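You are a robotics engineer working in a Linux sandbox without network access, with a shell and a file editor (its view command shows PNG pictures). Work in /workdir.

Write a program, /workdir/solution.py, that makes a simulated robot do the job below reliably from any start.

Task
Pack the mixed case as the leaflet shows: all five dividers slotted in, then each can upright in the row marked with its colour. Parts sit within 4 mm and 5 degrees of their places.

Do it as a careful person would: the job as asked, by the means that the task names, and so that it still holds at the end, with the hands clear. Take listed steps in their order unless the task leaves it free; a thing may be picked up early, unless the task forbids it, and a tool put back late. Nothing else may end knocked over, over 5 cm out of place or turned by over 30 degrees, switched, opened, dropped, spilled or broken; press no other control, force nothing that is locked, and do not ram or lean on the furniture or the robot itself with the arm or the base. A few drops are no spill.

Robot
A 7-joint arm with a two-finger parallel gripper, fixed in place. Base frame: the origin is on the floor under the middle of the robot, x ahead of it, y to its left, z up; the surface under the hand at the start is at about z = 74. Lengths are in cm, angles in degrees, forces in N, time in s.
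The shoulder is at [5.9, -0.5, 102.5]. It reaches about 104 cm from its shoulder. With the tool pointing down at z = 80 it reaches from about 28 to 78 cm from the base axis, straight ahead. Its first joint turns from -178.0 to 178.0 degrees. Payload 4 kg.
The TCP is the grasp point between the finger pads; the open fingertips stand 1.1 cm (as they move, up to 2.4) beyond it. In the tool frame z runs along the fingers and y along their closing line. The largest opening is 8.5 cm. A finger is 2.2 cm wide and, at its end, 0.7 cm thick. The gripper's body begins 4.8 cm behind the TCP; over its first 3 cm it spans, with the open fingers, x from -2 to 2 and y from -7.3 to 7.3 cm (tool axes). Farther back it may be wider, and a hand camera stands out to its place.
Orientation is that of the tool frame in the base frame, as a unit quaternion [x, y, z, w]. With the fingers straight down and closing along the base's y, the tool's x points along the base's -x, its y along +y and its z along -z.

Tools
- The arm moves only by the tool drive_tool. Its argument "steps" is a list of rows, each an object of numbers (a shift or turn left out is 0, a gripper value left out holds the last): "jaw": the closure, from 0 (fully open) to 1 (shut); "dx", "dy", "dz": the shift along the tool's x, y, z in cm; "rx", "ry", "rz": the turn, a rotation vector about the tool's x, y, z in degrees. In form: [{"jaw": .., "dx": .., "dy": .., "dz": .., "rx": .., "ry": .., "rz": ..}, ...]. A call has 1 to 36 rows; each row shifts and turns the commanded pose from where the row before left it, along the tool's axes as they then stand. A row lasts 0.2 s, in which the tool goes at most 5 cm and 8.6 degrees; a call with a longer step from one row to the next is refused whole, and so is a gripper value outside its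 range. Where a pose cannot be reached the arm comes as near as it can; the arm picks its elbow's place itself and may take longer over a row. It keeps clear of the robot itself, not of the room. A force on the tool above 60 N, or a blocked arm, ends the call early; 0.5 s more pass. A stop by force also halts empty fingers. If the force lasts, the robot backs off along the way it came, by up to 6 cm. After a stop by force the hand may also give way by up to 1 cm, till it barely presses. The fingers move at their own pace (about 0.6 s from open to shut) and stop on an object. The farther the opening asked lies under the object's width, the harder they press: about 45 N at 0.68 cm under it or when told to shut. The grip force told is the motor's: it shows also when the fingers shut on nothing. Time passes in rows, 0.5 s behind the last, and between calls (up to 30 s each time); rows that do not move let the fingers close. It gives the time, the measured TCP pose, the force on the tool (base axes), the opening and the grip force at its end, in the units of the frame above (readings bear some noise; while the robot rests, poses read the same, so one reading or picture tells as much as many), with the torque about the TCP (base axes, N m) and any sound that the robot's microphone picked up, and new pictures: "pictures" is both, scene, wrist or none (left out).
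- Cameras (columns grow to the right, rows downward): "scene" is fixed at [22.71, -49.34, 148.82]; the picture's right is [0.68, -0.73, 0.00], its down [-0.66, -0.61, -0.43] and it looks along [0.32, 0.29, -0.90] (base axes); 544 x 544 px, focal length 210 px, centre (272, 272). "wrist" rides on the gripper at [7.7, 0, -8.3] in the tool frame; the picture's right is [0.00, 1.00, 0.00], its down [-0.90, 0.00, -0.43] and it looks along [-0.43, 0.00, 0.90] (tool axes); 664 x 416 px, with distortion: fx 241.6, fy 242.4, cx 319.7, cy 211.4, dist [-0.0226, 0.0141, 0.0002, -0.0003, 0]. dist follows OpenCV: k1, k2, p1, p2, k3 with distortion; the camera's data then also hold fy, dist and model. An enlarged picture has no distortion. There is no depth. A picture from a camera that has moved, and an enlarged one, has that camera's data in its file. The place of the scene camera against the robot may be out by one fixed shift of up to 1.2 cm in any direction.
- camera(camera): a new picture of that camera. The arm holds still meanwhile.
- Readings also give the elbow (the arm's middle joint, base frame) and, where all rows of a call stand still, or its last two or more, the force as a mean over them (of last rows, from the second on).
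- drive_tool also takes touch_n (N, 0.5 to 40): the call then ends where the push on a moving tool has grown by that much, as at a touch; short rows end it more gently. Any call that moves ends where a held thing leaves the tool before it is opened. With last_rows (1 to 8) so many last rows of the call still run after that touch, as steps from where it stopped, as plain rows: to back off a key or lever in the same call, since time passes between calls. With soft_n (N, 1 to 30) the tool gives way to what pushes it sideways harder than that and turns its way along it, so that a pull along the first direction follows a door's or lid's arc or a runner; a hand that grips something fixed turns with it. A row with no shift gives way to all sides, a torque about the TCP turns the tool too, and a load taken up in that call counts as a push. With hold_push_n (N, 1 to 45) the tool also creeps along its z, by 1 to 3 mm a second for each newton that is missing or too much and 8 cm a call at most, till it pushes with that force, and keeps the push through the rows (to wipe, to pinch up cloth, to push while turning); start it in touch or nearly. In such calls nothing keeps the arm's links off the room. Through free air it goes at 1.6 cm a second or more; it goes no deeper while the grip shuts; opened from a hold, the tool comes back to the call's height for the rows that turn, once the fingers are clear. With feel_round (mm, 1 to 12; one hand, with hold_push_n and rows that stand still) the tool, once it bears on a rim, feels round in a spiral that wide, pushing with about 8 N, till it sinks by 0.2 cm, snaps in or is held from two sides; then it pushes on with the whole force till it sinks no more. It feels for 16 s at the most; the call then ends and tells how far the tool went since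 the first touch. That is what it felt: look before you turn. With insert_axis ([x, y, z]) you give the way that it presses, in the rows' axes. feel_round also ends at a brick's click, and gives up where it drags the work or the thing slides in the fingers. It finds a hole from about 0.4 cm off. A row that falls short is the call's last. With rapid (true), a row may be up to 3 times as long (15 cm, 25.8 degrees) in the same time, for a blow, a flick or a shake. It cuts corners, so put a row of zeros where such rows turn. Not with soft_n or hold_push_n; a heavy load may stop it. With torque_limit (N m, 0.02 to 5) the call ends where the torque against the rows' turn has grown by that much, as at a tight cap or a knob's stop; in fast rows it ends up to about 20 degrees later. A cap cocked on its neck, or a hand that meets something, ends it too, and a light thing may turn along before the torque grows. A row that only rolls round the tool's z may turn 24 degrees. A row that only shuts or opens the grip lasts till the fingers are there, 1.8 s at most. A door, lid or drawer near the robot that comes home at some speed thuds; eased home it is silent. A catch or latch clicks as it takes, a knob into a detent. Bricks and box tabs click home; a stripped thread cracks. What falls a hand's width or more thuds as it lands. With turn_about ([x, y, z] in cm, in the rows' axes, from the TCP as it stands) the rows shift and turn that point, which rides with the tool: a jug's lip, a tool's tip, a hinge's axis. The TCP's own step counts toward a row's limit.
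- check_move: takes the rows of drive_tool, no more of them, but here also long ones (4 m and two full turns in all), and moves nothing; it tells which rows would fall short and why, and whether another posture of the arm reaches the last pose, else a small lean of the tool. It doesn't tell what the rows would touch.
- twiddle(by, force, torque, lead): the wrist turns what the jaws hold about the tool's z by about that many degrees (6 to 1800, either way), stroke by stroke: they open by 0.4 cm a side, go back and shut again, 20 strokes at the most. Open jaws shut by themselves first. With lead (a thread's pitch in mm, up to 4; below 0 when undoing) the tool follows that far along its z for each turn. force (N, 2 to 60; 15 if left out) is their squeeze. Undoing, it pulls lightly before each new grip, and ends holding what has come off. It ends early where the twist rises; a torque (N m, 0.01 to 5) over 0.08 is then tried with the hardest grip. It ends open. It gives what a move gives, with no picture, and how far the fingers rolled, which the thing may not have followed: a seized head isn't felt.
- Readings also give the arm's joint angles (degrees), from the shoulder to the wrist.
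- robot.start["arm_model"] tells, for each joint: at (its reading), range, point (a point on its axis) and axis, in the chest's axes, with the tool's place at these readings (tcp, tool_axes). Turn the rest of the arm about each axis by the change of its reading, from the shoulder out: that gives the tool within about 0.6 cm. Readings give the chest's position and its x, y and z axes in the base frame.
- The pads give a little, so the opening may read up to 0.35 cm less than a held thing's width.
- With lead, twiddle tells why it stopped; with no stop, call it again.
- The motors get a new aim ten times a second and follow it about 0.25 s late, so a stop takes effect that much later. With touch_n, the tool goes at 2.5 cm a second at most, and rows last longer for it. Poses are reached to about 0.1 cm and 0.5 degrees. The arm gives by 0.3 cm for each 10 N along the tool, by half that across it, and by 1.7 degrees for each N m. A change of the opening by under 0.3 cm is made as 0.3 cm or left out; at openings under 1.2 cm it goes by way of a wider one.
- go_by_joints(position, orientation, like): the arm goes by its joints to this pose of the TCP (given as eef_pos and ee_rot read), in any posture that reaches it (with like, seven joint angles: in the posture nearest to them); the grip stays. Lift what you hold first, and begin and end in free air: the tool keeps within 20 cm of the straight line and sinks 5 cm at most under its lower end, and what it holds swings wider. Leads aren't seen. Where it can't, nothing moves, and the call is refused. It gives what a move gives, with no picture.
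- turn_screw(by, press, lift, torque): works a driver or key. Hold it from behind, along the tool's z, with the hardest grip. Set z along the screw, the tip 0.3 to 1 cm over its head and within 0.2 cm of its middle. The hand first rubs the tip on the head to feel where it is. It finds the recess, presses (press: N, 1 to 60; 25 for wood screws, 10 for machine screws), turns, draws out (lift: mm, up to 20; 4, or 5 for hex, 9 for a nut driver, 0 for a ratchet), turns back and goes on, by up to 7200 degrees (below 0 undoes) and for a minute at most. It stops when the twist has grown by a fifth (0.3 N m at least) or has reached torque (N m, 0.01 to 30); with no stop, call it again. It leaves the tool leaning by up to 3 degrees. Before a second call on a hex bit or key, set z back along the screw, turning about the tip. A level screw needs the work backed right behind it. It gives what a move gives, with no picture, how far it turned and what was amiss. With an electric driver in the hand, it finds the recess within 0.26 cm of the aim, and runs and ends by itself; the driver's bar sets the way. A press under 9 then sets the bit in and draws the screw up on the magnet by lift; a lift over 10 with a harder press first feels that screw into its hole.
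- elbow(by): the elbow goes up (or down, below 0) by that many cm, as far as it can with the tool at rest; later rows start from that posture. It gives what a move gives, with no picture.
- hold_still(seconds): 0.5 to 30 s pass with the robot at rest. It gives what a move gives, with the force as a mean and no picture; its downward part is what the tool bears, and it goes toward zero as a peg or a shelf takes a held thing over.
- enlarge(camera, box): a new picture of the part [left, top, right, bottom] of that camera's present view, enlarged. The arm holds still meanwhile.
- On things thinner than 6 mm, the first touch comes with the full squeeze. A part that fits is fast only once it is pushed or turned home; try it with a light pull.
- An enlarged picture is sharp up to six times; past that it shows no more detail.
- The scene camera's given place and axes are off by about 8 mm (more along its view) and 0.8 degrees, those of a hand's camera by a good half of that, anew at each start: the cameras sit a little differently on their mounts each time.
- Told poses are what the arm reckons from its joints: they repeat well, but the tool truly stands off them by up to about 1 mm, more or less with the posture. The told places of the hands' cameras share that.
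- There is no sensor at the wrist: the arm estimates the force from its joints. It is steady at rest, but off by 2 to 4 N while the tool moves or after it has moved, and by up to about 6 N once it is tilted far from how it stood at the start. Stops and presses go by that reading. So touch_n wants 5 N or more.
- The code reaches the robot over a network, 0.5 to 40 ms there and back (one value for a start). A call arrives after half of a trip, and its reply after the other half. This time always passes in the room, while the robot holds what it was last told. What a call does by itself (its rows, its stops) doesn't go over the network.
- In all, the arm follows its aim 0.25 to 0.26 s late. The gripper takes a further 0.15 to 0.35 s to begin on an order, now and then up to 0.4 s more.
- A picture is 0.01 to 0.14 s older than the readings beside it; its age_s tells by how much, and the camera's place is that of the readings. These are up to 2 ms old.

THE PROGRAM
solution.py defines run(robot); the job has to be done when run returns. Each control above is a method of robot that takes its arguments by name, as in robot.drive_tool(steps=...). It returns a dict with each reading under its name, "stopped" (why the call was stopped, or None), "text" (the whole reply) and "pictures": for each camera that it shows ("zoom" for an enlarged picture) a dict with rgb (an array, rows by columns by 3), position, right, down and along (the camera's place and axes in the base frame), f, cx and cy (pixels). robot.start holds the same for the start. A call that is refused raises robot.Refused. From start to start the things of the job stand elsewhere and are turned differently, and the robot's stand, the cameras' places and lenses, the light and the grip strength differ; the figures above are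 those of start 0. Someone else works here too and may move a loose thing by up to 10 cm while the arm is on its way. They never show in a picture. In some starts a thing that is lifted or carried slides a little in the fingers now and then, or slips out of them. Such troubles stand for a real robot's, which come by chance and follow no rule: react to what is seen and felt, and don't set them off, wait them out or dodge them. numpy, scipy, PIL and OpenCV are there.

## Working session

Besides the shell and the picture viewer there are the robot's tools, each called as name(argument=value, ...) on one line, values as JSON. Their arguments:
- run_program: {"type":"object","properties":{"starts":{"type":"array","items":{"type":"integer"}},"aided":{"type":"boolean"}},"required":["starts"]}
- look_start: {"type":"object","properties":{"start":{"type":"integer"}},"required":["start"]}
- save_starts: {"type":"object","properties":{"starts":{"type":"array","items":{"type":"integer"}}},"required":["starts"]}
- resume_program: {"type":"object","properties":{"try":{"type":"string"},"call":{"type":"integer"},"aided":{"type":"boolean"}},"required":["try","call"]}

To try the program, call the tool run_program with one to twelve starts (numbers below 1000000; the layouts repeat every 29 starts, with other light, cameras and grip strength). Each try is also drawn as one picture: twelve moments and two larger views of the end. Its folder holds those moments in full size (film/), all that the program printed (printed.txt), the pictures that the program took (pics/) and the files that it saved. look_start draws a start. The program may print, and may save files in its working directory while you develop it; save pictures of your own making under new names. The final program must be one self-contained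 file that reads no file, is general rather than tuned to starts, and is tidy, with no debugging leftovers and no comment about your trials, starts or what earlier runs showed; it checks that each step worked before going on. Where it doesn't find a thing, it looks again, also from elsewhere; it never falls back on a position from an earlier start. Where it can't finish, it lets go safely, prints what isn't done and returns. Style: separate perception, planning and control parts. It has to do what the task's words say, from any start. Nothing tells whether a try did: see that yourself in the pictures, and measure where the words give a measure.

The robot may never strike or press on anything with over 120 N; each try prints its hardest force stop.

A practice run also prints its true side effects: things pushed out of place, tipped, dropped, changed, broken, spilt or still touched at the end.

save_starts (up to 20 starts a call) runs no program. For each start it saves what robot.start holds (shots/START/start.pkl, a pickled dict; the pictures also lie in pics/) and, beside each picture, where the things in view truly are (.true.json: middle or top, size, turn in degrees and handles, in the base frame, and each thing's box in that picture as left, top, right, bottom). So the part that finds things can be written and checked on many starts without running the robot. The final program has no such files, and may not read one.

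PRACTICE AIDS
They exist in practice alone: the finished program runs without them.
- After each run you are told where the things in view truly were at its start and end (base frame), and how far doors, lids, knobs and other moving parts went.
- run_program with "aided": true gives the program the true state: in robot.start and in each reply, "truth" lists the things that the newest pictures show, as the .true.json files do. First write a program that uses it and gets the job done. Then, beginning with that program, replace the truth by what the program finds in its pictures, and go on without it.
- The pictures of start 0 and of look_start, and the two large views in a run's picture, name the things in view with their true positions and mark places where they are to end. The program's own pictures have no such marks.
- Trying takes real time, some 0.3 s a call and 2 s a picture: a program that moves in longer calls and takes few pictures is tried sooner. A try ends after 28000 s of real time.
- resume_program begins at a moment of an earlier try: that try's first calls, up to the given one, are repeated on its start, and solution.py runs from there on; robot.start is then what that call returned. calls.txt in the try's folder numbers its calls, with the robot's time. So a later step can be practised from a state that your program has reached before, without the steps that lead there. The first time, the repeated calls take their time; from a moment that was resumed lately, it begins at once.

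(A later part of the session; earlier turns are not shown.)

```bash
cd /workdir; cat src/20_planning.py
```

```text
# =============================================================================
# Planning
# =============================================================================

EASY_REACH = 42.0


class Place:
    """Where one part belongs: the part in the case's frame, and whether it is there."""

    def __init__(self, part):
        self.part, self.done = part, False

    def thing(self, case):
        return self.part.at(case @ self.part.pose)


class World:
    """What is known about the things on the table."""

    def __init__(self):
        self.case = self.leaflet = None
        self.racks, self.loose = [], []
        self.places = [Place(Divider(kind, level(x, y, SEATED_TOP - DIVIDER_HEIGHT / 2, yaw)))
                       for kind, x, y, yaw in DIVIDER_PLACES]
        self.footprints = np.zeros((0, 2))
        self.attempts = []  # the tool poses at which a grip has been tried

    def add_cells(self, labels):
        """Add the cans' places row by row, each row from the end that is harder to reach."""
        for colour in COLOURS:
            cells = [level(ROWS[labels.index(colour)], column, LID + CASE_FLOOR) for column in COLUMNS]
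            strains = [abs(gap(self.case.place(cell.p), SHOULDER) - EASY_REACH) for cell in cells]
            self.places += [Place(Can(colour, cell)) for cell in (cells if strains[0] > strains[-1] else cells[::-1])]

    def packed(self, kind=object):
        """The parts that are in their places, in the case's frame."""
        return [place.part for place in self.places if place.done and isinstance(place.part, kind)]

    def unpacked(self, known=()):
        """One part for each of the job that is neither packed nor among the known things."""
        parts = [place.part for place in self.places[:len(DIVIDER_PLACES)]]
        parts += [Can(colour, Pose()) for colour in COLOURS for _ in COLUMNS]
        for thing in self.packed() + list(known):
            parts = [part for part in parts if part.name != thing.name] + [
                part for part in parts if part.name == thing.name][1:]
        return parts

    def strays(self):
        """The loose things that do not stand on the table or in a rack."""
        return [thing for thing in self.loose if not thing.standing or over_case(self.case, thing.middle)]

    def note_racks(self):
        """Line the racks up with their dividers; those that have none get one, in place of one that was moved."""
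        poses = [thing.pose for thing in self.loose if isinstance(thing, Divider) and thing.standing]
        for pose in poses:
            group = [other.p for other in poses if gap(other.p, pose.p) < 2.4 * RACK_SPACING]
            rack = next((rack for rack in self.racks if rack.holds(pose.p) and rack.count >= len(group)), None)
            if rack:
                rack.follow(pose)
            else:
                rack = Rack(Pose(np.mean(group, 0), pose.R).at_height(TABLE), len(group))
                self.racks = [rack] + [other for other in self.racks if gap(other.pose.p, rack.pose.p) > 14]

    def case_solids(self):
        (x, y), z, wall = CASE_HALF, CASE_HEIGHT / 2, CASE_WALL / 2
        floor, boxes = Box(self.case.at_height(TABLE), (x, y, CASE_FLOOR), ("shade",)), []
        for side in (-1, 1):
            boxes += [((side * (x - wall), 0, TABLE + z), (wall, y, z)),
                      ((0, side * (y - wall), TABLE + z), (x, wall, z)),
                      ((side * (x + 0.5), 0, RIM - 0.8), (0.5, 5, 0.6))]
        return [floor] + [Box(self.case @ Pose(middle), half) for middle, half in boxes]

    def solids(self, without=None):
        fixed = self.case_solids() + self.racks + [self.leaflet] * bool(self.leaflet)
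        return (fixed + [place.thing(self.case) for place in self.places if place.done]
                + [thing for thing in self.loose if thing is not without])

    def note_table(self):
        """Remember where things stand: the table reaches at least that far."""
        standing = [thing for thing in self.loose if isinstance(thing, Can) and thing.standing]
        points = [solid.pose.place(solid.outline)[:, :2] for solid in standing + self.case_solids()[:1]]
        points = np.vstack([self.footprints] + points)
        self.footprints = points[spatial.ConvexHull(points).vertices]

    def table_margin(self, points):
        """How far level points surely lie inside the table's edge."""
        sides = spatial.ConvexHull(self.footprints).equations
        return -(points[..., :2] @ sides[:, :2].T + sides[:, 2]).max(-1)

    def table_area(self, step):
        return Area(self.footprints.min(0) - 25, self.footprints.max(0) + 25, step)


# ---- The arm's reach and the hand's room -------------------------------------

def wrist_of(pose):
    return pose.p - WRIST_TO_TCP * pose.R[:, 2]


def swing_and_yaw(pose):
    """The tool's lean from straight down as a rotation vector, and its yaw counted from the arm's plane."""
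    axis = np.cross(-UP, pose.R[:, 2])
    swing = axis / max(norm(axis), 1e-9) * lean_of(pose)
    plane = azimuth(wrist_of(pose))
    return swing, plane + wrap(angle_of(turn(-swing) @ pose.R[:, 0]) - plane)


def blend(a, b, fractions):
    """Poses between two tool poses, turning the way round that the wrist can follow."""
    (swing_a, yaw_a), (swing_b, yaw_b) = swing_and_yaw(a), swing_and_yaw(b)
    return [Pose(a.p + f * (b.p - a.p),
                 turn(swing_a + f * (swing_b - swing_a)) @ tool_down(a.p, yaw_a + f * (yaw_b - yaw_a)).R)
            for f in fractions]


def reachable(pose, slack=0.0):
    """Whether the arm, elbow up, takes a tool pose well away from its joints' limits and a straight wrist."""
    arm = wrist_of(pose) - SHOULDER
    length = norm(arm)
    if not WRIST_RANGE[0] + slack <= length <= WRIST_RANGE[1] - min(slack, 0) / 2 or norm(arm[:2]) < 18 + slack:
        return False
    drop = math.degrees(math.acos((length ** 2 + FOREARM ** 2 - UPPER_ARM ** 2) / (2 * length * FOREARM)))
    forearm = turn(drop * heading(angle_of(arm) + 90)) @ arm / length
    bend = math.degrees(math.acos(np.clip(forearm @ pose.R[:, 2], -1, 1)))
    swing, yaw = swing_and_yaw(pose)
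    leeway = max(-slack, 0)
    return 22 + 2 * slack < bend < 110 + leeway and abs(yaw - angle_of(arm)) < 140 - 0.3 * norm(swing) + leeway


def within_reach(pose):
    """The pose, drawn towards the robot as far as the arm's length demands."""
    arm = wrist_of(pose) - SHOULDER
    excess = norm(arm[:2]) - math.sqrt(max(WRIST_RANGE[1] ** 2 - arm[2] ** 2, 0)) + 0.01
    return pose.shifted(-max(excess, 0) * heading(angle_of(arm)))


def viewpoint(eye, target, yaw):
    """A tool pose that puts the camera near the eye point, facing the target, turned near a yaw."""
    for pull, pitch in itertools.product((0, -4, 4, -8, 8, -12, 12, 16, 20, 24, 28, 32), (18, 5)):
        place = eye - pull * heading(azimuth(eye))
        sight = (target - place) / norm(target - place)
        axis = np.cross(-UP, sight)
        swing = turn(axis / max(norm(axis), 1e-9) * math.degrees(math.acos(-sight[2])))
        for change in sorted(range(-180, 180, 15), key=abs):
            axes = swing @ tool_down(place, yaw + change, pitch).R
            pose = Pose(place - axes @ CAMERA_IN_TOOL, axes)
            if reachable(pose, 8) and lean_of(pose) < 50:
                return pose
    return None


def box_points(*spans):
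    """Points on the surface of a box that is given by its spans along x, y and z."""
    points = lattice(*(np.linspace(low, high, math.ceil((high - low) / 1.8) + 1) for low, high in spans))
    return points[(np.isclose(points, np.min(spans, 1)) | np.isclose(points, np.max(spans, 1))).any(1)]


@functools.lru_cache(None)
def hand_points(width):
    """Points on the fingers, the gripper's body, the camera and the wrist, in the tool frame."""
    finger = np.vstack([np.linspace(a, b, math.ceil(norm(b - a).max() / 0.7) + 1).reshape(-1, 3)
                        for a, b in finger_links(width)])
    finger = np.unique(np.vstack([finger, finger * [0, 1, 1]]).round(2), axis=0)
    parts = [finger, finger * [1, -1, 1],
             box_points((-2, 2), (-3.6, 3.6), (-8, -4.8)), box_points((-5.4, -2), (-2, 2), (-12, -8.5)),
             box_points((6.3, 9.8), (-1.6, 1.6), (-12, -8.2)), box_points((2, 8.2), (-5.2, 5.2), (-17, -14))]
    parts += [circle(4.2 if z > -14 else 4.9, 12, z) for z in np.arange(-10.3, -37, -3.2)]
    return np.vstack(parts)


class Obstacles:
    """Measures the room between points and the table or a set of solids."""

    def __init__(self, solids):
        self.solids = solids
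        corners = [solid.pose.place(solid.outline) for solid in solids]
        self.low, self.high = np.array([c.min(0) - 3 for c in corners]), np.array([c.max(0) + 3 for c in corners])

    def room(self, points):
        """The least distance, up to 3 cm."""
        least = min(3.0, points[:, 2].min() - TABLE)
        points = points[points[:, 2] < self.high[:, 2].max()]
        if len(points):
            for k in np.flatnonzero(((self.low < points.max(0)) & (self.high > points.min(0))).all(1)):
                least = min(least, self.solids[k].distance(points).min())
        return least


class Relief:
    """The height of what stands on the table, widened by a margin."""

    def __init__(self, solids, margin):
        self.area = Area((-20, -110), (125, 110), 0.5)
        self.heights = np.full(self.area.shape, TABLE, np.float32)
        for solid in solids:
            corners = solid.pose.place(solid.outline)
            low, high = self.cells(corners.min(0) - 0.5), self.cells(corners.max(0) + 1)
            xs, ys = self.area.xs[low[0]:high[0]], self.area.ys[low[1]:high[1]]
            zs = np.arange(corners[:, 2].max(), corners[:, 2].min() - 0.5, -0.5)
            inside = solid.distance(lattice(xs, ys, zs)).reshape(len(xs), len(ys), len(zs)) < 0.25
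            patch = self.heights[low[0]:high[0], low[1]:high[1]]
            np.maximum(patch, (inside * zs).max(-1), out=patch, casting="unsafe")
        size = 2 * round(margin / self.area.step) + 1
        self.heights = cv2.dilate(self.heights, cv2.getStructuringElement(cv2.MORPH_ELLIPSE, (size, size)))

    def cells(self, points):
        cells = np.round((points[..., :2] - self.area.low) / self.area.step).astype(int)
        return np.clip(cells, 0, np.array(self.area.shape) - 1)

    def lowest(self, places, offsets):
        """How low origins at level places may go before one of the offset points touches."""
        cells = self.cells(places[..., None, :2] + offsets[..., :2])
        return (self.heights[cells[..., 0], cells[..., 1]] - offsets[..., 2]).max(-1)


# ---- Paths -------------------------------------------------------------------

HEADROOM, CARRY_MARGIN = 2.5, 1.0
MAX_SLIDE = 5.5
STAND_OFF = 9.0
PIVOT = 2.3 * UP  # the point of the tool about which a divider swivels between the pads


def plan_transit(world, start, goal):
    """Tool poses from start to goal: up, across above every can, and down."""
    relief = Relief(world.solids() if world.case else [], 3.0)
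    poses = blend(start, goal, np.linspace(0, 1, 24))
    offsets = np.array([hand_points(MAX_OPENING) @ pose.R.T for pose in poses])
    height = max(relief.lowest(np.array([pose.p for pose in poses]), offsets).max(),
                 LID + CASE_FLOOR - offsets[..., 2].min()) + HEADROOM
    return [within_reach(pose.at_height(max(pose.p[2], height))) for pose in poses] + [goal]


def above_things(world, pose):
    """The tool pose, raised as far as the open hand needs to stay clear of all things."""
    relief = Relief(world.solids() if world.case else [], 2.0)
    lowest = relief.lowest(pose.p, hand_points(MAX_OPENING) @ pose.R.T) + HEADROOM
    return within_reach(pose.at_height(max(pose.p[2], lowest)))


def outermost(points, count):
    """A well spread selection of points, beginning with the one farthest along the tool."""
    chosen = [points[:, 2].argmax()]
    distances = norm(points - points[chosen[0]])
    while len(chosen) < count:
        chosen.append(distances.argmax())
        distances = np.minimum(distances, norm(points - points[chosen[-1]]))
    return points[chosen]


def lifted(world, thing, grip):
    """The tool's pose with the held thing raised clear of the table, its rack or the case."""
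    bottom = thing.pose.place(thing.outline)[:, 2].min()
    if over_case(world.case, thing.middle, 1.0):
        support = RIM
    else:
        support = TABLE + RACK_HEIGHT * isinstance(thing, Divider)
    return (thing.pose @ grip.pose).shifted(max(support + grip.slide - bottom, 0) * UP)


def drop_risk(world, places, drops):
    """What it costs to carry a thing for 1 cm at places, as far above the table as given."""
    return 1 + 8 * ramp(drops, 6.5, 12) + 0.7 * np.maximum(drops - 12, 0) + 12 * ramp(world.table_margin(places), 3, -2)


def safest_route(world, relief, offsets, bottom, start, goal):
    """Level points from start to goal along which the offset points can stay low and over the table."""
    area = world.table_area(1.0)
    places = area.points(TABLE)
    risks = drop_risk(world, places, relief.lowest(places, offsets) + bottom - TABLE)
    risks = (risks + ndimage.gaussian_filter(risks, 1.5)).ravel()
    cells = lattice(*map(range, area.shape)).astype(int)
    edges = []
    for step in ((1, 0), (0, 1), (1, 1), (1, -1), (2, 1), (2, -1), (1, 2), (1, -2)):
        first = np.flatnonzero(((cells + step >= 0) & (cells + step < area.shape)).all(1))
        second = first + step[0] * area.shape[1] + step[1]
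        edges.append([math.hypot(*step) * (risks[first] + risks[second]), first, second])
    weights, first, second = np.hstack(edges)
    graph = sparse.csr_array((weights, (first.astype(np.int32), second.astype(np.int32))), (len(cells),) * 2)
    ends = [gap(places, point).argmin() for point in (start, goal)]
    previous = sparse.csgraph.dijkstra(graph, False, ends[1], return_predecessors=True)[1]
    route = ends[:1]
    while route[-1] != ends[1]:
        route.append(previous[route[-1]])
    route = ndimage.gaussian_filter1d(places.reshape(-1, 3)[route, :2], 1.0, axis=0, mode="nearest")
    return np.vstack([start[:2], route[2:-2], goal[:2]])


def plan_carry(world, relief, thing, grip, target, slack=0.0):
    """Tool poses that bring a thing over a target pose and keep it low on the way, or None."""
    start, goal = lifted(world, thing, grip), lifted(world, thing.at(target), grip)
    load, hand = grip.pose.local(thing.outline), hand_points(round(grip.width, 1))
    points = np.vstack([load, outermost(hand[hand[:, 2] > -18], 70), outermost(hand[hand[:, 2] <= -18], 20)])
    headroom = np.outer(np.where(np.arange(len(points)) < len(load), grip.slide, HEADROOM), UP)
    routes = [np.array([start.p[:2], goal.p[:2]])]
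    routes += [safest_route(world, relief, points @ pose.R.T - headroom, (load @ pose.R[2]).min(), start.p, goal.p)
               for pose in (start, goal)]
    fractions = np.linspace(0, 1, 81)
    places, lengths = [], []
< truncated lines 303-460 >
...e)]


def edge_grips(divider):
    """Light grips across a fallen divider's two long edges, between its notches."""
    stances = [(1.5, tilt) for tilt in (0, -20, 20, -35, 35, -45, 45, -55, 55)] + [(0.7, 0), (0.15, 0)]
    offsets = [offset for offset in 1.8 * np.arange(-7, 8) if abs(offset) < divider.half[0] - 1.3
               and np.abs(offset - np.array(NOTCHES[divider.kind][0])).min() > 1.7]
    grips = []
    for face, offset, yaw, (depth, tilt) in itertools.product((-90, 90), offsets, (0, 180), stances):
        pose = Pose(R=turn(face * X)) @ backed_off(tool_down(offset * X, yaw, tilt), fingertip(DIVIDER_HEIGHT) - depth)
        grazing = depth < DIVIDER_THICKNESS
        if fits_hand(divider, pose) and not (grazing and abs(divider.pose.R[2, 1]) < 0.99):
            grips.append(Grip(pose, DIVIDER_HEIGHT, MAX_OPENING, 8.0, 0.15 * abs(offset) + 2.5 - depth,
                              squeeze=DIVIDER_HEIGHT - 0.4, grazing=grazing))
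    return grips


def packing_grips(thing):
    """The grips with which a thing can be put into the case."""
    return can_grips(thing) if isinstance(thing, Can) else top_grips()


def righting_grips(thing):
    return can_grips(thing) if isinstance(thing, Can) else face_grips(thing) + edge_grips(thing)


# ---- Moves -------------------------------------------------------------------

@dataclasses.dataclass
class Target:
    """A pose in which to put a thing down."""
    pose: Pose
    cost: float = 0.0
    yaws: range = None  # for a can: the turns about its axis that the tool may have there
    focus: np.ndarray = None  # a point that the camera had best be near
    rack: Rack = None  # the rack in whose slot it lies
    place: Place = None  # the place in the case that it fills

    def poses(self, grip):
        if self.yaws is None:
            return [self.pose]
        return [self.pose @ level(0, 0, 0, yaw - angle_of(grip.pose.R[:, 1]) - 90) for yaw in self.yaws]


@dataclasses.dataclass
class Move:
    """A thing, a grip for it, the target to bring it to and its exact pose there."""
    thing: object
    grip: Grip
    target: Target
    pose: Pose
    way: str = "carry"  # or, for a divider, "tip" or "push"
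    swivel: float = 0.0  # how far a tipped divider turns between the pads


def crowding(obstacles, pose, widths, least):
    """A cost for having the hand at a pose and bringing it there; infinite without the least room."""
    if not all(map(reachable, (pose, pose.shifted(3 * UP), within_reach(backed_off(pose, STAND_OFF))))):
        return np.inf
    room = 3.0
    for distance, width in [(0, width) for width in widths] + [(d, widths[0]) for d in (2.5, 5, 9)]:
        room = min(room, obstacles.room(backed_off(pose, distance).place(hand_points(width))))
        if room < least:
            return np.inf
    stretch = norm(wrist_of(pose) + 10 * UP - SHOULDER) - WRIST_RANGE[1]
    fold = WRIST_RANGE[0] + 1.5 - norm(wrist_of(pose) - SHOULDER)
    return (2 * max(0.0, 1.2 - room) + 6 * max(0.0, 0.35 - room) + 0.4 * max(0.0, stretch, 2 * fold)
            + 0.06 * max(0.0, lean_of(pose) - 46))


def choose_target(obstacles, tool, grip, targets):
    """The least cost at which a grip can put its thing into one of the targets, that target and the pose."""
    options, yaw = [], swing_and_yaw(tool)[1]
    for target in targets:
        for pose in target.poses(grip):
            goal = pose @ grip.pose
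            if lean_of(goal) < MAX_LEAN:
                aside = 0 if target.focus is None else gap(goal.place(CAMERA_IN_TOOL), target.focus)
                options.append((target.cost + 0.04 * aside + 0.003 * abs(swing_and_yaw(goal)[1] - yaw), target, pose))
    best = np.inf, None, None
    for cost, target, pose in sorted(options, key=lambda option: option[0]):
        if cost < best[0]:
            cost += crowding(obstacles, pose @ grip.pose, (grip.release, grip.width), 0.15)
            best = (cost, target, pose) if cost < best[0] else best
    return best


class Planner:
    """Plans the moves of one thing among all the others."""

    def __init__(self, world, thing):
        self.world, self.thing = world, thing
        self.solids = world.solids(without=thing)
        self.obstacles, self.relief = Obstacles(self.solids), Relief(self.solids, CARRY_MARGIN)
        self.beside_racks = Obstacles([solid for solid in self.solids if not isinstance(solid, Rack)])
        self.others = [other for other in world.loose if other is not thing]

    def picks(self, thing, grips):
        """The grips that the hand has room for, with their costs, best first; those tried before cost more."""
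        least, picks = 0.45 if thing.standing else 0.2, []
        for grip in grips(thing):
            tool = grip.on(thing)
            if lean_of(tool) >= MAX_LEAN:
                continue
            cost = crowding(self.obstacles, backed_off(tool, 0.8 * grip.grazing), (grip.opening, grip.width), least)
            if cost < np.inf:
                tries = sum(norm(tool.p - other.p) < 1.5 and angle_between(tool, other) < 22
                            for other in self.world.attempts)
                picks.append((grip.cost + cost + 0.7 * tries ** 2, grip))
        return sorted(picks, key=lambda pick: pick[0])

    def is_free(self, target):
        """Whether no loose thing lies in a target or above it."""
        points = np.vstack([target.pose.place(self.thing.outline) + rise * UP for rise in (0, 1.5, 3, 6, 9)])
        least = 0.1 if isinstance(self.thing, Can) else 0.8
        return all(other.distance(points).min() > least for other in self.others)

    def move(self, thing, picks, targets):
        """The best way to bring the thing from a pose into one of the targets, or None."""
        targets, best = list(filter(self.is_free, targets)), (np.inf, None)
        for cost, grip in picks if targets else []:
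            if cost + min(target.cost for target in targets) >= best[0] - 0.3:
                break
            extra, target, pose = choose_target(self.obstacles, grip.on(thing), grip, targets)
            if cost + extra < best[0] and plan_carry(self.world, self.relief, grip.taken(thing), grip, pose):
                best = cost + extra, Move(thing, grip, target, pose)
        return best[1]

    def first_of(self, thing, picks, targets, goes_on):
        """The best move to a target from which the thing can go on, or None."""
        for _ in range(5):
            move = self.move(thing, picks, targets)
            if move is None or goes_on(thing.at(move.pose)):
                return move
            targets = [target for target in targets if target is not move.target]
        return None

    def packing(self, place, thing=None):
        """The move into a place, or None."""
        thing, pose = thing or self.thing, place.thing(self.world.case).pose
        if isinstance(thing, Can):
            targets = [Target(pose, cost, range(first, 360, 90), self.world.case.p, place=place)
                       for first, cost in ((45, 0.0), (35, 1.5), (55, 1.5), (0, 2.0))]
        else:
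            targets = [Target(pose @ level(0, 0, 0, yaw), place=place) for yaw in (0, 180)]
        return self.move(thing, self.picks(thing, packing_grips), targets)

    def regripping(self, place):
        """A move of a standing can to a spot from which it can go into a place, or None."""
        return self.first_of(self.thing, self.picks(self.thing, can_grips), self.standing_spots(),
                             lambda can: self.packing(place, can))

    def righting(self, thing=None, stages=None):
        """The first move on the way to having a fallen thing stand again, or None."""
        thing = thing or self.thing
        if stages is None and isinstance(thing, Can):
            stages = [self.standing_spots(), self.lying_spots()]
        elif stages is None:
            stages = [self.slots(on_end=False), self.slots(on_end=True), self.rests_on_case()]
        if isinstance(thing, Divider) and thing.on_end and (move := self.tipping_down(thing)):
            return move
        picks = self.picks(thing, righting_grips)
        for rank, targets in enumerate(stages):
            move = self.first_of(thing, picks, targets, lambda after: rank == 0 or self.righting(after, stages[:rank]))
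            if move:
                return move
        return None

    def tipping_down(self, divider):
        """The move that tips a divider down if it stands on end in a rack, or None."""
        foot = divider.pose.place(-divider.pose.R[2, 0] * divider.half[0] * X)
        targets = [target for target in self.slots(on_end=False)
                   if target.rack.holds(foot) and abs(target.pose.local(foot)[1]) < RACK_SPACING / 2
                   and target.pose.R[:, 1] @ divider.pose.R[:, 1] > 0.9 and self.is_free(target)]
        best = np.inf, None
        picks = self.picks(divider, corner_grips)
        for (cost, grip), target, swivel in itertools.product(picks, targets, (60, 80, 100)):
            cost += target.cost + 0.02 * swivel
            for pose, tool in sum(tipping(divider.at(target.pose), target.rack, grip, swivel), [])[::-3]:
                if cost >= best[0] or not fits_hand(divider, pose.inverse() @ tool) or self.in_the_way(pose):
                    break
                cost += (crowding(self.obstacles, tool, (grip.release,), 0.3) + 0.05 * lean_of(tool)) / 6
            else:
                best = (cost, Move(divider, grip, target, target.pose, "tip", swivel)) if cost < best[0] else best
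        return best[1]

    def pushing(self):
        """A push that brings a fallen divider out of a tight spot on the table to where it can be righted, or None."""
        thing, points = self.thing, self.thing.pose.place(self.thing.outline) + 0.3 * UP
        if over_case(self.world.case, thing.middle):
            return None
        blocks = Obstacles(self.solids + [Box(self.world.case.at_height(TABLE), [*CASE_HALF, CASE_HEIGHT])])
        least = min(blocks.room(points), 0.3) - 0.3
        for distance, axis, side in itertools.product((4, 7, 10, 14), (0, 2), (-1, 1)):
            direction = side * thing.pose.R[:, axis]
            shift = distance * heading(angle_of(direction))
            pose = thing.pose.shifted(shift)
            if (abs(direction[2]) < 0.3 and self.world.table_margin(pose.p) > 2
                    and all(blocks.room(points + share * shift) >= least for share in np.linspace(0, 1, 12))):
                grip = self.pusher(thing.middle - thing.half[axis] * direction, shift)
                if grip and self.righting(thing.at(pose)):
                    return Move(thing, grip, Target(pose), pose, "push")
        return None

    def pusher(self, edge, shift):
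        """The best way to stand the fingers behind a point on the thing's edge for a push, or None."""
        tip = edge - PUSH_RUN_UP * shift / norm(shift)
        tip[2] = max(tip[2] - 1.0, TABLE + 0.9)
        itself, best = Obstacles([self.thing]), (np.inf, None)
        leans = [lean * heading(angle_of(shift) + side) for lean in (15, 30, -15, -30) for side in (0, 90)]
        for lean, change in itertools.product([0 * UP] + leans, range(0, 360, 90)):
            tool = turned_about(tool_down(tip, angle_of(shift) + change), tip, lean)
            tool = backed_off(tool, fingertip(PUSH_OPENING))
            cost = 0.03 * norm(lean) + crowding(itself, tool, (PUSH_OPENING,), 0.2)
            for share in np.linspace(0, 1 + 2 / norm(shift), 4):
                if cost < best[0]:
                    cost += crowding(self.obstacles, tool.shifted(share * shift), (PUSH_OPENING,), 0.2)
            if cost < best[0]:
                best = cost, Grip(self.thing.pose.inverse() @ tool, PUSH_OPENING, PUSH_OPENING, PUSH_OPENING, cost)
        return best[1]

    def recovery(self):
        """The next move for a fallen or misplaced thing, or None; an upright divider waits for its turn."""
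        thing = self.thing
        if isinstance(thing, Can):
            return self.righting()
        if thing.upright and not over_case(self.world.case, thing.middle, 1.0):
            place = next(place for place in self.world.places if not place.done)
            if place.part.name != thing.name:
                return None
            if move := self.packing(place):
                return move
        return self.righting() or self.pushing()

    def free_spots(self, radius):
        """A few spread out spots with a free radius round them and their costs; near and roomy ones first."""
        grid = self.world.table_area(1.5).points(TABLE).reshape(-1, 3)
        grid = grid[self.world.table_margin(grid) > CAN_RADIUS, :2]
        tight, roomy = (Relief(self.solids, margin).lowest(grid, np.zeros((1, 3))) <= TABLE
                        for margin in (radius, radius + 3))
        costs = 0.04 * gap(grid, self.thing.middle) + 0.01 * gap(grid, self.world.case.p) + 1.0 * ~roomy
        spots = []
        for k in np.argsort(costs):
            if tight[k] and len(spots) < 10 and all(gap(grid[k], spot) > 7 for spot, _ in spots):
                spots.append((grid[k], costs[k]))
        return spots

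    def standing_spots(self):
        return [Target(level(*spot, LID), cost, range(0, 360, 30)) for spot, cost in self.free_spots(CAN_RADIUS + 1.5)]

    def lying_spots(self):
        lying = Pose(CAN_HEIGHT / 2 * X, turn(90 * Y))
        return [Target(level(*spot, TABLE + CAN_RADIUS, yaw) @ lying, cost, range(0, 360, 180))
                for spot, cost in self.free_spots(CAN_HEIGHT / 2 + 1.5)[:4] for yaw in range(0, 360, 45)]

    def slots(self, on_end):
        """The poses of a divider in the racks' slots, upright or standing on either end."""
        if on_end:
            stances = [Pose(self.thing.half[0] * UP, turn(angle * Y)) for angle in (-90, 90)]
        else:
            stances = [Pose(DIVIDER_HEIGHT / 2 * UP)]
        targets = [Target(slot @ level(shift, 0, 0, yaw) @ stance, 0.2 * abs(shift), rack=rack)
                   for rack in self.world.racks for slot in rack.slots
                   for shift, yaw, stance in itertools.product((0, -2.5, 2.5), (0, 180), stances)]
        return [target for target in targets if not self.in_the_way(target.pose)]

    def in_the_way(self, pose):
        """Whether anything but a rack would crowd the thing in a pose."""
        return self.beside_racks.room(pose.place(self.thing.outline) + UP) < 1.0

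    def rests_on_case(self):
        """The poses of a divider lying flat across the case: on its rim, or a short one on the long ones."""
        short = self.thing.kind == "short"
        if short and not all(place.done for place in self.world.places[:2]):
            return []
        stances = itertools.product((0, -PITCH, PITCH), (-1, 1) if short else (0,), (90, 270), (-90, 90))
        return [Target(self.world.case @ level(x, y, RIM + DIVIDER_THICKNESS / 2, yaw) @ Pose(R=turn(face * X)),
                       0.03 * abs(x)) for x, y, yaw, face in stances]
```

```bash
cd /workdir; grep -n "^def \|^class " src/10_perception.py; sed -n '/^def right_way_up/,$p' src/10_perception.py
```

```text
7:class Camera:
15:class View:
96:def mean_seen(values, axis=0, least=1):
103:def ramp(values, low, high):
107:def warmth(colours):
111:def materials(rgb):
132:def whiteness(colours):
137:def soften(errors, scale):
142:def peak_offsets(response, offsets):
154:def peaks(scores, spacing, least=0.0):
160:class Area:
181:def search_white_outline(views, area, points, normals, yaws):
199:def rim_outline(step):
210:def measure_rim(view, case, reach, things):
225:def measure_lids(views, case, cans):
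239:def fit_case(views, case, packed=(), others=(), calibrate=False):
271:def find_case(views, area, yaws, packed=(), calibrate=False):
284:def case_agreement(view, case, packed, others):
300:def case_in_place(view, case, packed, others):
307:def balance_white(views, case):
314:def search_leaflet(views, area):
334:def lid_evidence(view, area, z):
357:def rim_steps(view, centres, spokes):
364:def centre_lid(view, point):
381:def lid_in_view(view, point):
387:def paint_of(views, lid):
402:def find_lids(views, area, case):
419:def name_cans(lids, colours):
426:def read_labels(views, case, things):
442:def brownness(colours):
446:def standing_out(middle, *sides):
453:def edge_evidence(near, middle, far, slant):
458:def slot_evidence(near, middle, far, slant):
464:def line_evidence(views, line, stations, offsets, evidence):
475:def trace_line(views, line, half_length, evidence=edge_evidence):
489:def measure_divider(views, line, least_sharpness):
516:def edge_in_place(view, divider):
532:def is_seated(views, divider):
538:def in_rack(views, divider):
549:def find_standing_dividers(views, area, yaws):
575:def outline_probes(part, eyes, band):
591:class Search:
689:def notch_evidence(views, divider):
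702:def rim_evidence(views, can):
711:def right_way_up(views, thing):
718:def as_racked(views, divider):
726:def least_match(thing):
731:def on_end_in_slot(divider, slot):
740:def settled(thing, case, racks):
def right_way_up(views, thing):
    """The thing or its flipped twin, whichever the notches or the lid bear out."""
    evidence = notch_evidence if isinstance(thing, Divider) else rim_evidence
    log("  ends", [round(float(evidence(views, twin)), 2) for twin in (thing, thing.flipped())])  # dev
    return max(thing, thing.flipped(), key=lambda twin: evidence(views, twin))


def as_racked(views, divider):
    """A divider that was found about upright, measured as standing in a rack; None if it does not."""
    if abs(divider.pose.R[2, 2]) < 0.99:
        return None
    found = measure_divider(views, level(*divider.middle[:2], RACKED_TOP, divider.pose.yaw), 0.2)
    return found if found and found.kind == divider.kind and gap(found.middle, divider.middle) < 0.5 else None


def least_match(thing):
    """The score that a thing found by search needs; it is highest for a flat divider, which a bare rack resembles."""
    return 0.21 if isinstance(thing, Can) or thing.on_end else 0.3 + 0.12 * abs(thing.pose.R[2, 1])


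def on_end_in_slot(divider, slot):
    """A divider that stands on end, with its upper end where it was measured and its foot in a slot."""
    end, length = np.sign(divider.pose.R[2, 0]), divider.half[0]
    lean = math.degrees(math.asin(slot.local(divider.pose.place(end * length * X))[1] / (2 * length)))
    foot = slot @ Pose(slot.local(divider.middle)[0] * X, turn(-lean * X))
    yaw = 0 if divider.pose.R[:, 1] @ slot.R[:, 1] > 0 else 180
    return divider.at(foot @ level(0, 0, 0, yaw) @ Pose(length * UP, turn(-end * 90 * Y)))


def settled(thing, case, racks):
    """The thing standing or lying exactly as its support has it, if it was measured to be close to that."""
    (x, y, z), (lengthwise, flat, upright) = thing.pose.p, thing.pose.R[2]
    if isinstance(thing, Can):
        height = LID + CASE_FLOOR * over_case(case, thing.middle)
        return thing.at(level(x, y, height)) if upright > 0.992 and abs(z - height) < 0.7 else thing
    if abs(flat) > 0.9988:
        tilt = np.cross(thing.pose.R[:, 1], UP * np.sign(flat))
        return thing.at(turned_about(thing.pose, thing.middle, np.degrees(tilt)))
    slots = [slot for rack in racks if rack.holds(thing.middle) for slot in rack.slots]
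    slot = min(slots, key=lambda slot: abs(slot.local(thing.middle)[1]), default=None)
    if slot is None or abs(thing.pose.R[:, 1] @ slot.R[:, 1]) < 0.95:
        return thing
    if thing.on_end:
        return on_end_in_slot(thing, slot)
    height = RACKED_TOP - DIVIDER_HEIGHT / 2
    if upright > 0.993 and abs(lengthwise) < 0.04 and abs(z - height) < 0.5 and abs(slot.local(thing.middle)[0]) < 2:
        return thing.at(level(*thing.top_edge.p[:2], height, thing.pose.yaw))
    return thing
```

```bash
cd /workdir; sed -n 300,465p src/20_planning.py; sed -n 570,712p src/10_perception.py
```

```text
               for pose in (start, goal)]
    fractions = np.linspace(0, 1, 81)
    places, lengths = [], []
    for route in routes:
        run = np.r_[0, np.cumsum(gap(route[1:], route[:-1]) + 1e-6)]
        places.append(np.column_stack([np.interp(fractions * run[-1], run, side) for side in route.T]))
        lengths.append(run[-1])
    places, steps = np.array(places), np.array(lengths)[:, None] * fractions[1]
    best = (np.inf, None, None)
    for timing in ((0.1, 0.85), (0.6, 0.95), (0.05, 0.4)):
        poses = blend(start, goal, ramp(fractions, *timing))
        offsets = np.array([points @ pose.R.T for pose in poses])
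        heights = ease_heights(relief.lowest(places, offsets - headroom), steps, start.p[2], goal.p[2])
        drops = heights + offsets[:, :len(load), 2].min(1) - TABLE
        costs = (steps * drop_risk(world, places, drops)).sum(1)
        costs += 4 * (np.abs(np.diff(heights)).sum(1) + heights[:, [0, -1]].sum(1))
        for k in np.flatnonzero(costs < best[0]):
            path = [Pose([*place, height], pose.R) for place, height, pose in zip(places[k], heights[k], poses)]
            if costs[k] < best[0] and all(reachable(pose, slack) for pose in path[::4]):
                best = costs[k], path
    return best[1]


def ease_heights(heights, steps, first, last):
    """Height profiles that climb before they must and sink after they may.

    Within 3 cm of its ends a path keeps the height that it has just outside, for there
    the room was measured exactly, without the relief's margin.
    """
    count = heights.shape[1]
    rows, columns = np.arange(len(heights))[:, None], np.arange(count)
    near = np.where(steps * count > 7, np.ceil(3 / steps), 0).astype(int)
    heights = heights[rows, np.clip(columns, near, count - 1 - near)]
    heights = np.maximum(heights, np.maximum(first * (columns <= near), last * (columns >= count - 1 - near)))
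    heights = ndimage.maximum_filter1d(heights, 3)
    apart = np.abs(columns[:, None] - columns)
    return (heights[:, None] - 2.5 * np.maximum(steps[..., None], 0.2) * apart).max(-1)


def corner_first(divider):
    """A divider's pose in a slot, tipped in its own plane so that one end of its lowest edge leads."""
    normal = divider.pose.R[:, 1]
    along, points = np.cross(normal, UP), divider.pose.place(divider.outline)
    half = min(((points - divider.middle) @ along).max(), RACK_LENGTH / 2)
    corner = np.r_[divider.middle[:2], SLOT_FLOOR] + half * along
    return turned_about(divider.pose, corner, math.degrees(math.atan(0.6 / half)) * normal)


def tipping(divider, rack, grip, swivel):
    """The legs of a path that tips a divider down in its slot from standing on end, as its poses and the tool's.

    The divider is given as it is to stand afterwards. Midway its corner bears on the slot's floor
    and it swivels between the pads, so that the tool never has to lean far.
    """
    end, (length, _, height) = np.sign(grip.pose.p[0]), divider.half
    corner, pivot = -np.array([end * length, 0, height]), grip.pose.place(PIVOT)
    start = length + end * divider.pose.local(rack.pose.p)[0] - 4
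    keys = [(90, start, 0.6, 0), (60, start, 0.6, 0), (55, start, 0, 10), (30, start, 0, swivel),
            (27, start, 0.7, swivel), (0, 0, 0.7, swivel)]

    def poses(angle, shift, lift, slip):
        pose = divider.pose @ turned_about(Pose(), corner, -end * angle * Y).shifted([end * shift, 0, lift])
        return pose, pose @ turned_about(grip.pose, pivot, -end * slip * Y)

    return [[poses(*key) for key in np.linspace(a, b, 6)] for a, b in zip(keys, keys[1:])]


def jiggle(goal, divider):
    """Tool poses that circle while a divider, even one that has slid, passes the rim and finds its guides."""
    heights = np.arange(10.4, 6.2, -0.05)
    shifts = np.resize(circle(1, 6), (len(heights), 3)) * [0.3, 0.15, 0] + np.outer(heights, UP)
    return [goal.shifted(divider.R @ shift) for shift in shifts] + [goal.shifted(6.0 * UP)]


# ---- Grips -------------------------------------------------------------------

MAX_LEAN = 63.0
PUSH_OPENING, PUSH_RUN_UP = 1.5, 3.0


@dataclasses.dataclass
class Grip:
    """A way to hold a thing: the tool's pose in the thing's frame, and the openings on it and round it."""
    pose: Pose
    width: float
    opening: float
    release: float
    cost: float
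    squeeze: float = 0.0  # the opening to ask for
    slide: float = MAX_SLIDE  # the room to leave under the thing in case it slides
    raising: Pose = Pose()  # how the closing fingers turn the thing, in its own frame
    grazing: bool = False  # whether the fingertips go down onto what the thing lies on

    def taken(self, thing):
        return thing.at(thing.pose @ self.raising)

    def on(self, thing):
        return thing.pose @ self.raising @ self.pose


def backed_off(pose, distance):
    return pose @ Pose(-distance * UP)


def fits_hand(thing, pose):
    """Whether a thing stays clear of the palm and the camera with the tool at a pose in its frame."""
    x, _, z = pose.local(thing.outline).T
    return not ((z < -4.4) & (np.abs(x) < 2.6) | (z < -7.5) & (np.abs(x - 2.2) < 8.4)).any()


def can_grips(can):
    """Grips round the body: near the lid if the can is upright, else as near its middle as may be."""
    width, yaws = 2 * CAN_RADIUS, range(0, 360, 15)
    if can.pose.R[2, 2] > 0.85:
        return [Grip(tool_down(-3.1 * UP, yaw, tilt), width, MAX_OPENING, 7.6, 0.05 * abs(tilt))
                for tilt in (0, 7, 13, 24, 36, 46, -7, -13, -22) for yaw in yaws]
    grips = []
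    for depth, tilt in itertools.product((3.1, 4.2, 5.5, CAN_HEIGHT / 2, 10.2, 11.5, 12.6), range(-170, 181, 10)):
        poses = [backed_off(tool_down(-depth * UP, yaw, tilt), 0.5) for yaw in yaws]
        if fits_hand(can, poses[0]):
            grips += [Grip(pose, width, MAX_OPENING, 7.6, 0.2 * abs(depth - CAN_HEIGHT / 2) + 2 * abs(aside),
                           raising=Pose(aside * pose.R[:, 1])) for pose in poses for aside in (0, -0.55, 0.55)]
    return grips


def face_pose(offset, height, yaw, tilt):
    return backed_off(tool_down([offset, 0, height], yaw, tilt), fingertip(DIVIDER_THICKNESS))


def top_grips():
    """Grips on a standing divider's faces; those at the middle, deep and straight, are best."""
    stances = itertools.product((0, -2, 2, -4, 4, -7.2, 7.2), (3.0, 2.2), (0, 180), (0, -15, 15, -30, 30))
    return [Grip(face_pose(offset, DIVIDER_HEIGHT / 2 - depth, yaw, tilt), DIVIDER_THICKNESS, 2.0, 2.0,
                 0.3 * abs(offset) + 0.04 * abs(tilt) + (3.0 - depth), slide=3.6)
            for offset, depth, yaw, tilt in stances]


def face_grips(divider):
    """Grips on a fallen divider's faces from all round, also such that raise it about its lower edge."""
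    stances = itertools.product(np.linspace(-1, 1, 11) * (divider.half[0] - 1.4), (-1.3, 0, 1.3), (0, 180),
                                range(-180, 180, 15))
    poses = [(pose, stance[0]) for stance in stances for pose in [face_pose(*stance)] if fits_hand(divider, pose)]
    grips = []
    for side, angle in [(1, 0), *itertools.product((-1, 1), (-24, -12, 12, 24))]:
        hinge = Pose(side * DIVIDER_HEIGHT / 2 * UP)
        raising = hinge @ Pose(R=turn(angle * X)) @ hinge.inverse()
        swing = DIVIDER_HEIGHT * math.sin(math.radians(abs(angle)))
        if angle == 0 or (side * divider.pose.R[2, 2] < 0.1 and divider.pose.R[2] @ raising.p > 0.2 * swing):
            opening = min(2.4 + 2 * swing, MAX_OPENING)
            grips += [Grip(pose, DIVIDER_THICKNESS, opening, 2.0, 0.1 * abs(offset) + 0.06 * abs(angle),
                           raising=raising) for pose, offset in poses]
    return grips


def corner_grips(divider):
    """Grips on the faces of a divider that stands on end, at the upper end of its top edge."""
    end = np.sign(divider.pose.R[2, 0])
    pivot = [end * (divider.half[0] - 3.2), 0, DIVIDER_HEIGHT / 2 - 2.2]
    poses = [tool_down(pivot, 90 - 90 * side, -end * side * tilt) @ Pose(-PIVOT)
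             for side in (-1, 1) for tilt in range(45, 121, 15)]
    return [Grip(pose, DIVIDER_THICKNESS, 3.0, 2.0, 0.0) for pose in poses if fits_hand(divider, pose)]


def edge_grips(divider):
    """Light grips across a fallen divider's two long edges, between its notches."""
    stances = [(1.5, tilt) for tilt in (0, -20, 20, -35, 35, -45, 45, -55, 55)] + [(0.7, 0), (0.15, 0)]
    return dividers


# ---- Parts in any pose -------------------------------------------------------

def outline_probes(part, eyes, band):
    """Points just inside and just outside a part's outline as seen from the eyes, in its own frame."""
    if isinstance(part, Divider):
        x, _, z = part.half
        rings = [np.vstack([lattice(np.linspace(1.5 - x, x - 1.5, 12), [0], [-z - shift, z + shift]),
                            lattice([-x - shift, x + shift], [0], np.linspace(1 - z, z - 1, 6))])
                 for shift in (-band, band)]
        return np.array(rings)[:, None]
    front = eyes * [1, 1, 0] / gap(eyes, 0 * UP)[:, None]
    axes = np.stack([front, np.cross(UP, front), np.broadcast_to(UP, front.shape)], 1)
    arc = np.array([3.0 * heading(angle) for angle in np.linspace(-50, 50, 6)])
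    rings = [np.vstack([lattice([0], (CAN_RADIUS + shift) * np.array([-1, 1]), np.linspace(-2, -14, 9)),
                        arc + (shift - 0.4) * UP, arc - (shift + CAN_HEIGHT - 0.4) * UP]) for shift in (-band, band)]
    return np.array(rings)[:, None] @ axes


class Search:
    """Looks for a part in what the views show of its material beyond the solids that are known."""

    def __init__(self, views, part, solids):
        self.views, self.part, self.random = views, part, np.random.default_rng(0)
        self.centre = part.pose.local(part.middle)
        self.images = [self.unexplained(view, solids) for view in views]
        self.solids, self.corner, self.room = solids, None, None

    def map_room(self, point):
        """Tabulate the distance to the known solids round a point, in steps of 1 cm."""
        self.corner = np.r_[point[:2] - 20, TABLE]
        grid = self.corner + lattice(range(41), range(41), range(28))
        distances = [solid.distance(grid) for solid in self.solids if solid.distance(point) < 24]
        self.room = np.min(distances + [grid[:, 2] - TABLE], 0).reshape(41, 41, 28)

    def unexplained(self, view, solids):
        """Two pictures, for inside and outside an outline: positive where the part shows, negative where not.

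        Where a known solid may hide the part or be taken for it, the first is NaN and the second near zero.
        """
        image = np.max([view.layer(material) for material in self.part.materials], 0) - 0.5
        cover, alike = np.zeros((2, *image.shape), np.uint8)
        for solid in solids + [ROBOT_STAND]:
            silhouette = view.silhouette(solid.pose.place(solid.outline))
            if "shade" in solid.materials:
                image = np.minimum(image, 0.5 - silhouette * view.layer("shade"))
            elif set(solid.materials) & set(self.part.materials):
                alike |= silhouette
            else:
                cover |= silhouette
        image[cv2.dilate(alike, np.ones((7, 7), np.uint8)) > 0] = np.nan
        hidden = (cover > 0) & (image < 0)
        return np.where(hidden, np.float32("nan"), image), np.nan_to_num(np.where(hidden, 0.4 * image, image))

    def scores(self, middles, axes, band):
        """How well the views bear out the outline of the part in each of many poses, from -1 to 1."""
        total, origins = 0, middles - axes @ self.centre
        for view, images in zip(self.views, self.images):
            eyes = np.einsum("ni,nij->nj", view.pose().p - origins, axes)
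            points = origins[:, None] + outline_probes(self.part, eyes, band) @ axes.swapaxes(1, 2)
            inner, outer = map(view.lookup, images, points)
            total = total + np.nan_to_num(inner - np.nan_to_num(outer)).mean(-1)
        lowest = (axes[:, 2] @ self.part.outline.T).min(1) + origins[:, 2]
        core = origins[:, None] + self.part.core @ axes.swapaxes(1, 2) - self.corner
        room = ndimage.map_coordinates(self.room, np.moveaxis(core, -1, 0), order=1, mode="nearest").min(1)
        overlap = np.maximum(TABLE - lowest, 0) + np.maximum(self.part.girth - 0.5 - room, 0)
        return total / len(self.views) - 0.2 * overlap

    def scatter(self, middles, size, count):
        """Random poses round each given one, which move its outline by about the given size."""
        levers = np.array([4.0, 11.0, 11.0] if isinstance(self.part, Divider) else [6.0, 6.0, np.inf])
        steps = size * self.random.normal(size=(2, len(middles), count, 3))
        return middles[:, None] + steps[0], steps[1] / levers

    def climb(self, middles, axes, spread):
        """Improve each of the poses step by step; gives the best one's score and the part in that pose."""
        rows = np.arange(len(middles))[:, None]
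        for size in np.geomspace(spread, 0.05, 32):
            places, turns = self.scatter(middles, size, 64)
            turned = np.repeat(axes, 64, 0) @ Rotation.from_rotvec(turns.reshape(-1, 3)).as_matrix()
            scores = self.scores(places.reshape(-1, 3), turned, np.clip(size, 0.25, 1.5))
            best = np.argsort(-scores.reshape(len(middles), -1))[:, :6]
            middles = places[rows, best].mean(1)
            axes = axes @ Rotation.from_rotvec(turns[rows, best].mean(1)).as_matrix()
        scores = self.scores(middles, axes, 0.5)
        k = scores.argmax()
        return scores[k], self.part.at(Pose(middles[k] - axes[k] @ self.centre, axes[k]))

    def near(self, point, start=None):
        """The best pose that touches a point, most likely a level one; a pose to start from may be given too."""
        self.map_room(point)
        count, random = 12000, self.random
        angles = random.uniform(-180, 180, (count, 3))
        angles[:, 1] = np.clip(8 * random.standard_cauchy(count), -90, 90)
        lengthwise = Rotation.from_euler("ZYX", angles, degrees=True).as_matrix()
        axes = lengthwise if isinstance(self.part, Divider) else lengthwise @ turn(90 * Y)
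        half = 0.4 * np.ptp(self.part.outline, axis=0).max()
        middles = point + lengthwise[..., 0] * random.uniform(-half, half, (count, 1))
        middles += random.normal(0, 1.8, (count, 3))
        best = np.argsort(-self.scores(middles, axes, 1.5))[:10]
        middles, axes = middles[best], axes[best]
        if start:
            middles[-2:], axes[-2:] = start.place(self.centre), start.R
        return self.climb(middles, axes, 1.5)

    def anywhere(self, area):
        """The likeliest poses within an area with their scores, best first."""
        points = np.stack([area.points(z) for z in np.arange(TABLE + 0.5, TABLE + 23, 1.5)], 2)
        images = [cv2.dilate(cv2.GaussianBlur(image, (0, 0), 1), np.ones((11, 11))) for _, image in self.images]
        votes = [view.lookup(cv2.GaussianBlur(image, (0, 0), 3), points) for view, image in zip(self.views, images)]
        votes = np.nansum(votes, 0) / (np.isfinite(votes).sum(0) + 2)
        found = [self.near(points[tuple(index)]) for index in peaks(ndimage.gaussian_filter(votes, 1), 9, 0.02)[:6]]
        found.sort(key=lambda entry: -entry[0])
        return [entry for k, entry in enumerate(found)
                if all(norm(entry[1].middle - better.middle) > 4 for _, better in found[:k])]


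def notch_evidence(views, divider):
    """How much the divider shows notches where it should have them."""
    places, side = NOTCHES[divider.kind]
    points = lattice(places, [0], side * np.linspace(0.6, 3.3, 8))
    points = divider.pose.place(points[:, None] + np.outer(np.linspace(-0.9, 0.9, 19), X))
    contrasts = []
    for view in views:
        strips = np.log(view.colours(points) + 10)
        changes = norm(strips[:, 5:14] - (strips[:, :1] + strips[:, -1:]) / 2)
        contrasts.append(mean_seen(np.minimum(changes, 0.5)).max())
    return np.nan_to_num(mean_seen(np.array(contrasts)))


def rim_evidence(views, can):
    """How much a can shows a thin bright rim at the end where its lid should be; middling if no view faces it."""
    shifts = np.arange(-0.6, 0.61, 0.1)
    centres, spokes = can.pose.place(lattice(shifts, shifts, [-0.5, 0, 0.5])), circle(1, 48) @ can.pose.R.T
    sights = [(view, can.pose.local(view.pose().p)) for view in views]
    return max((rim_steps(view, centres, spokes).min(0).mean(1).max()
                for view, sight in sights if sight[2] > 0.3 * norm(sight)), default=0.1)


def right_way_up(views, thing):
    """The thing or its flipped twin, whichever the notches or the lid bear out."""
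```

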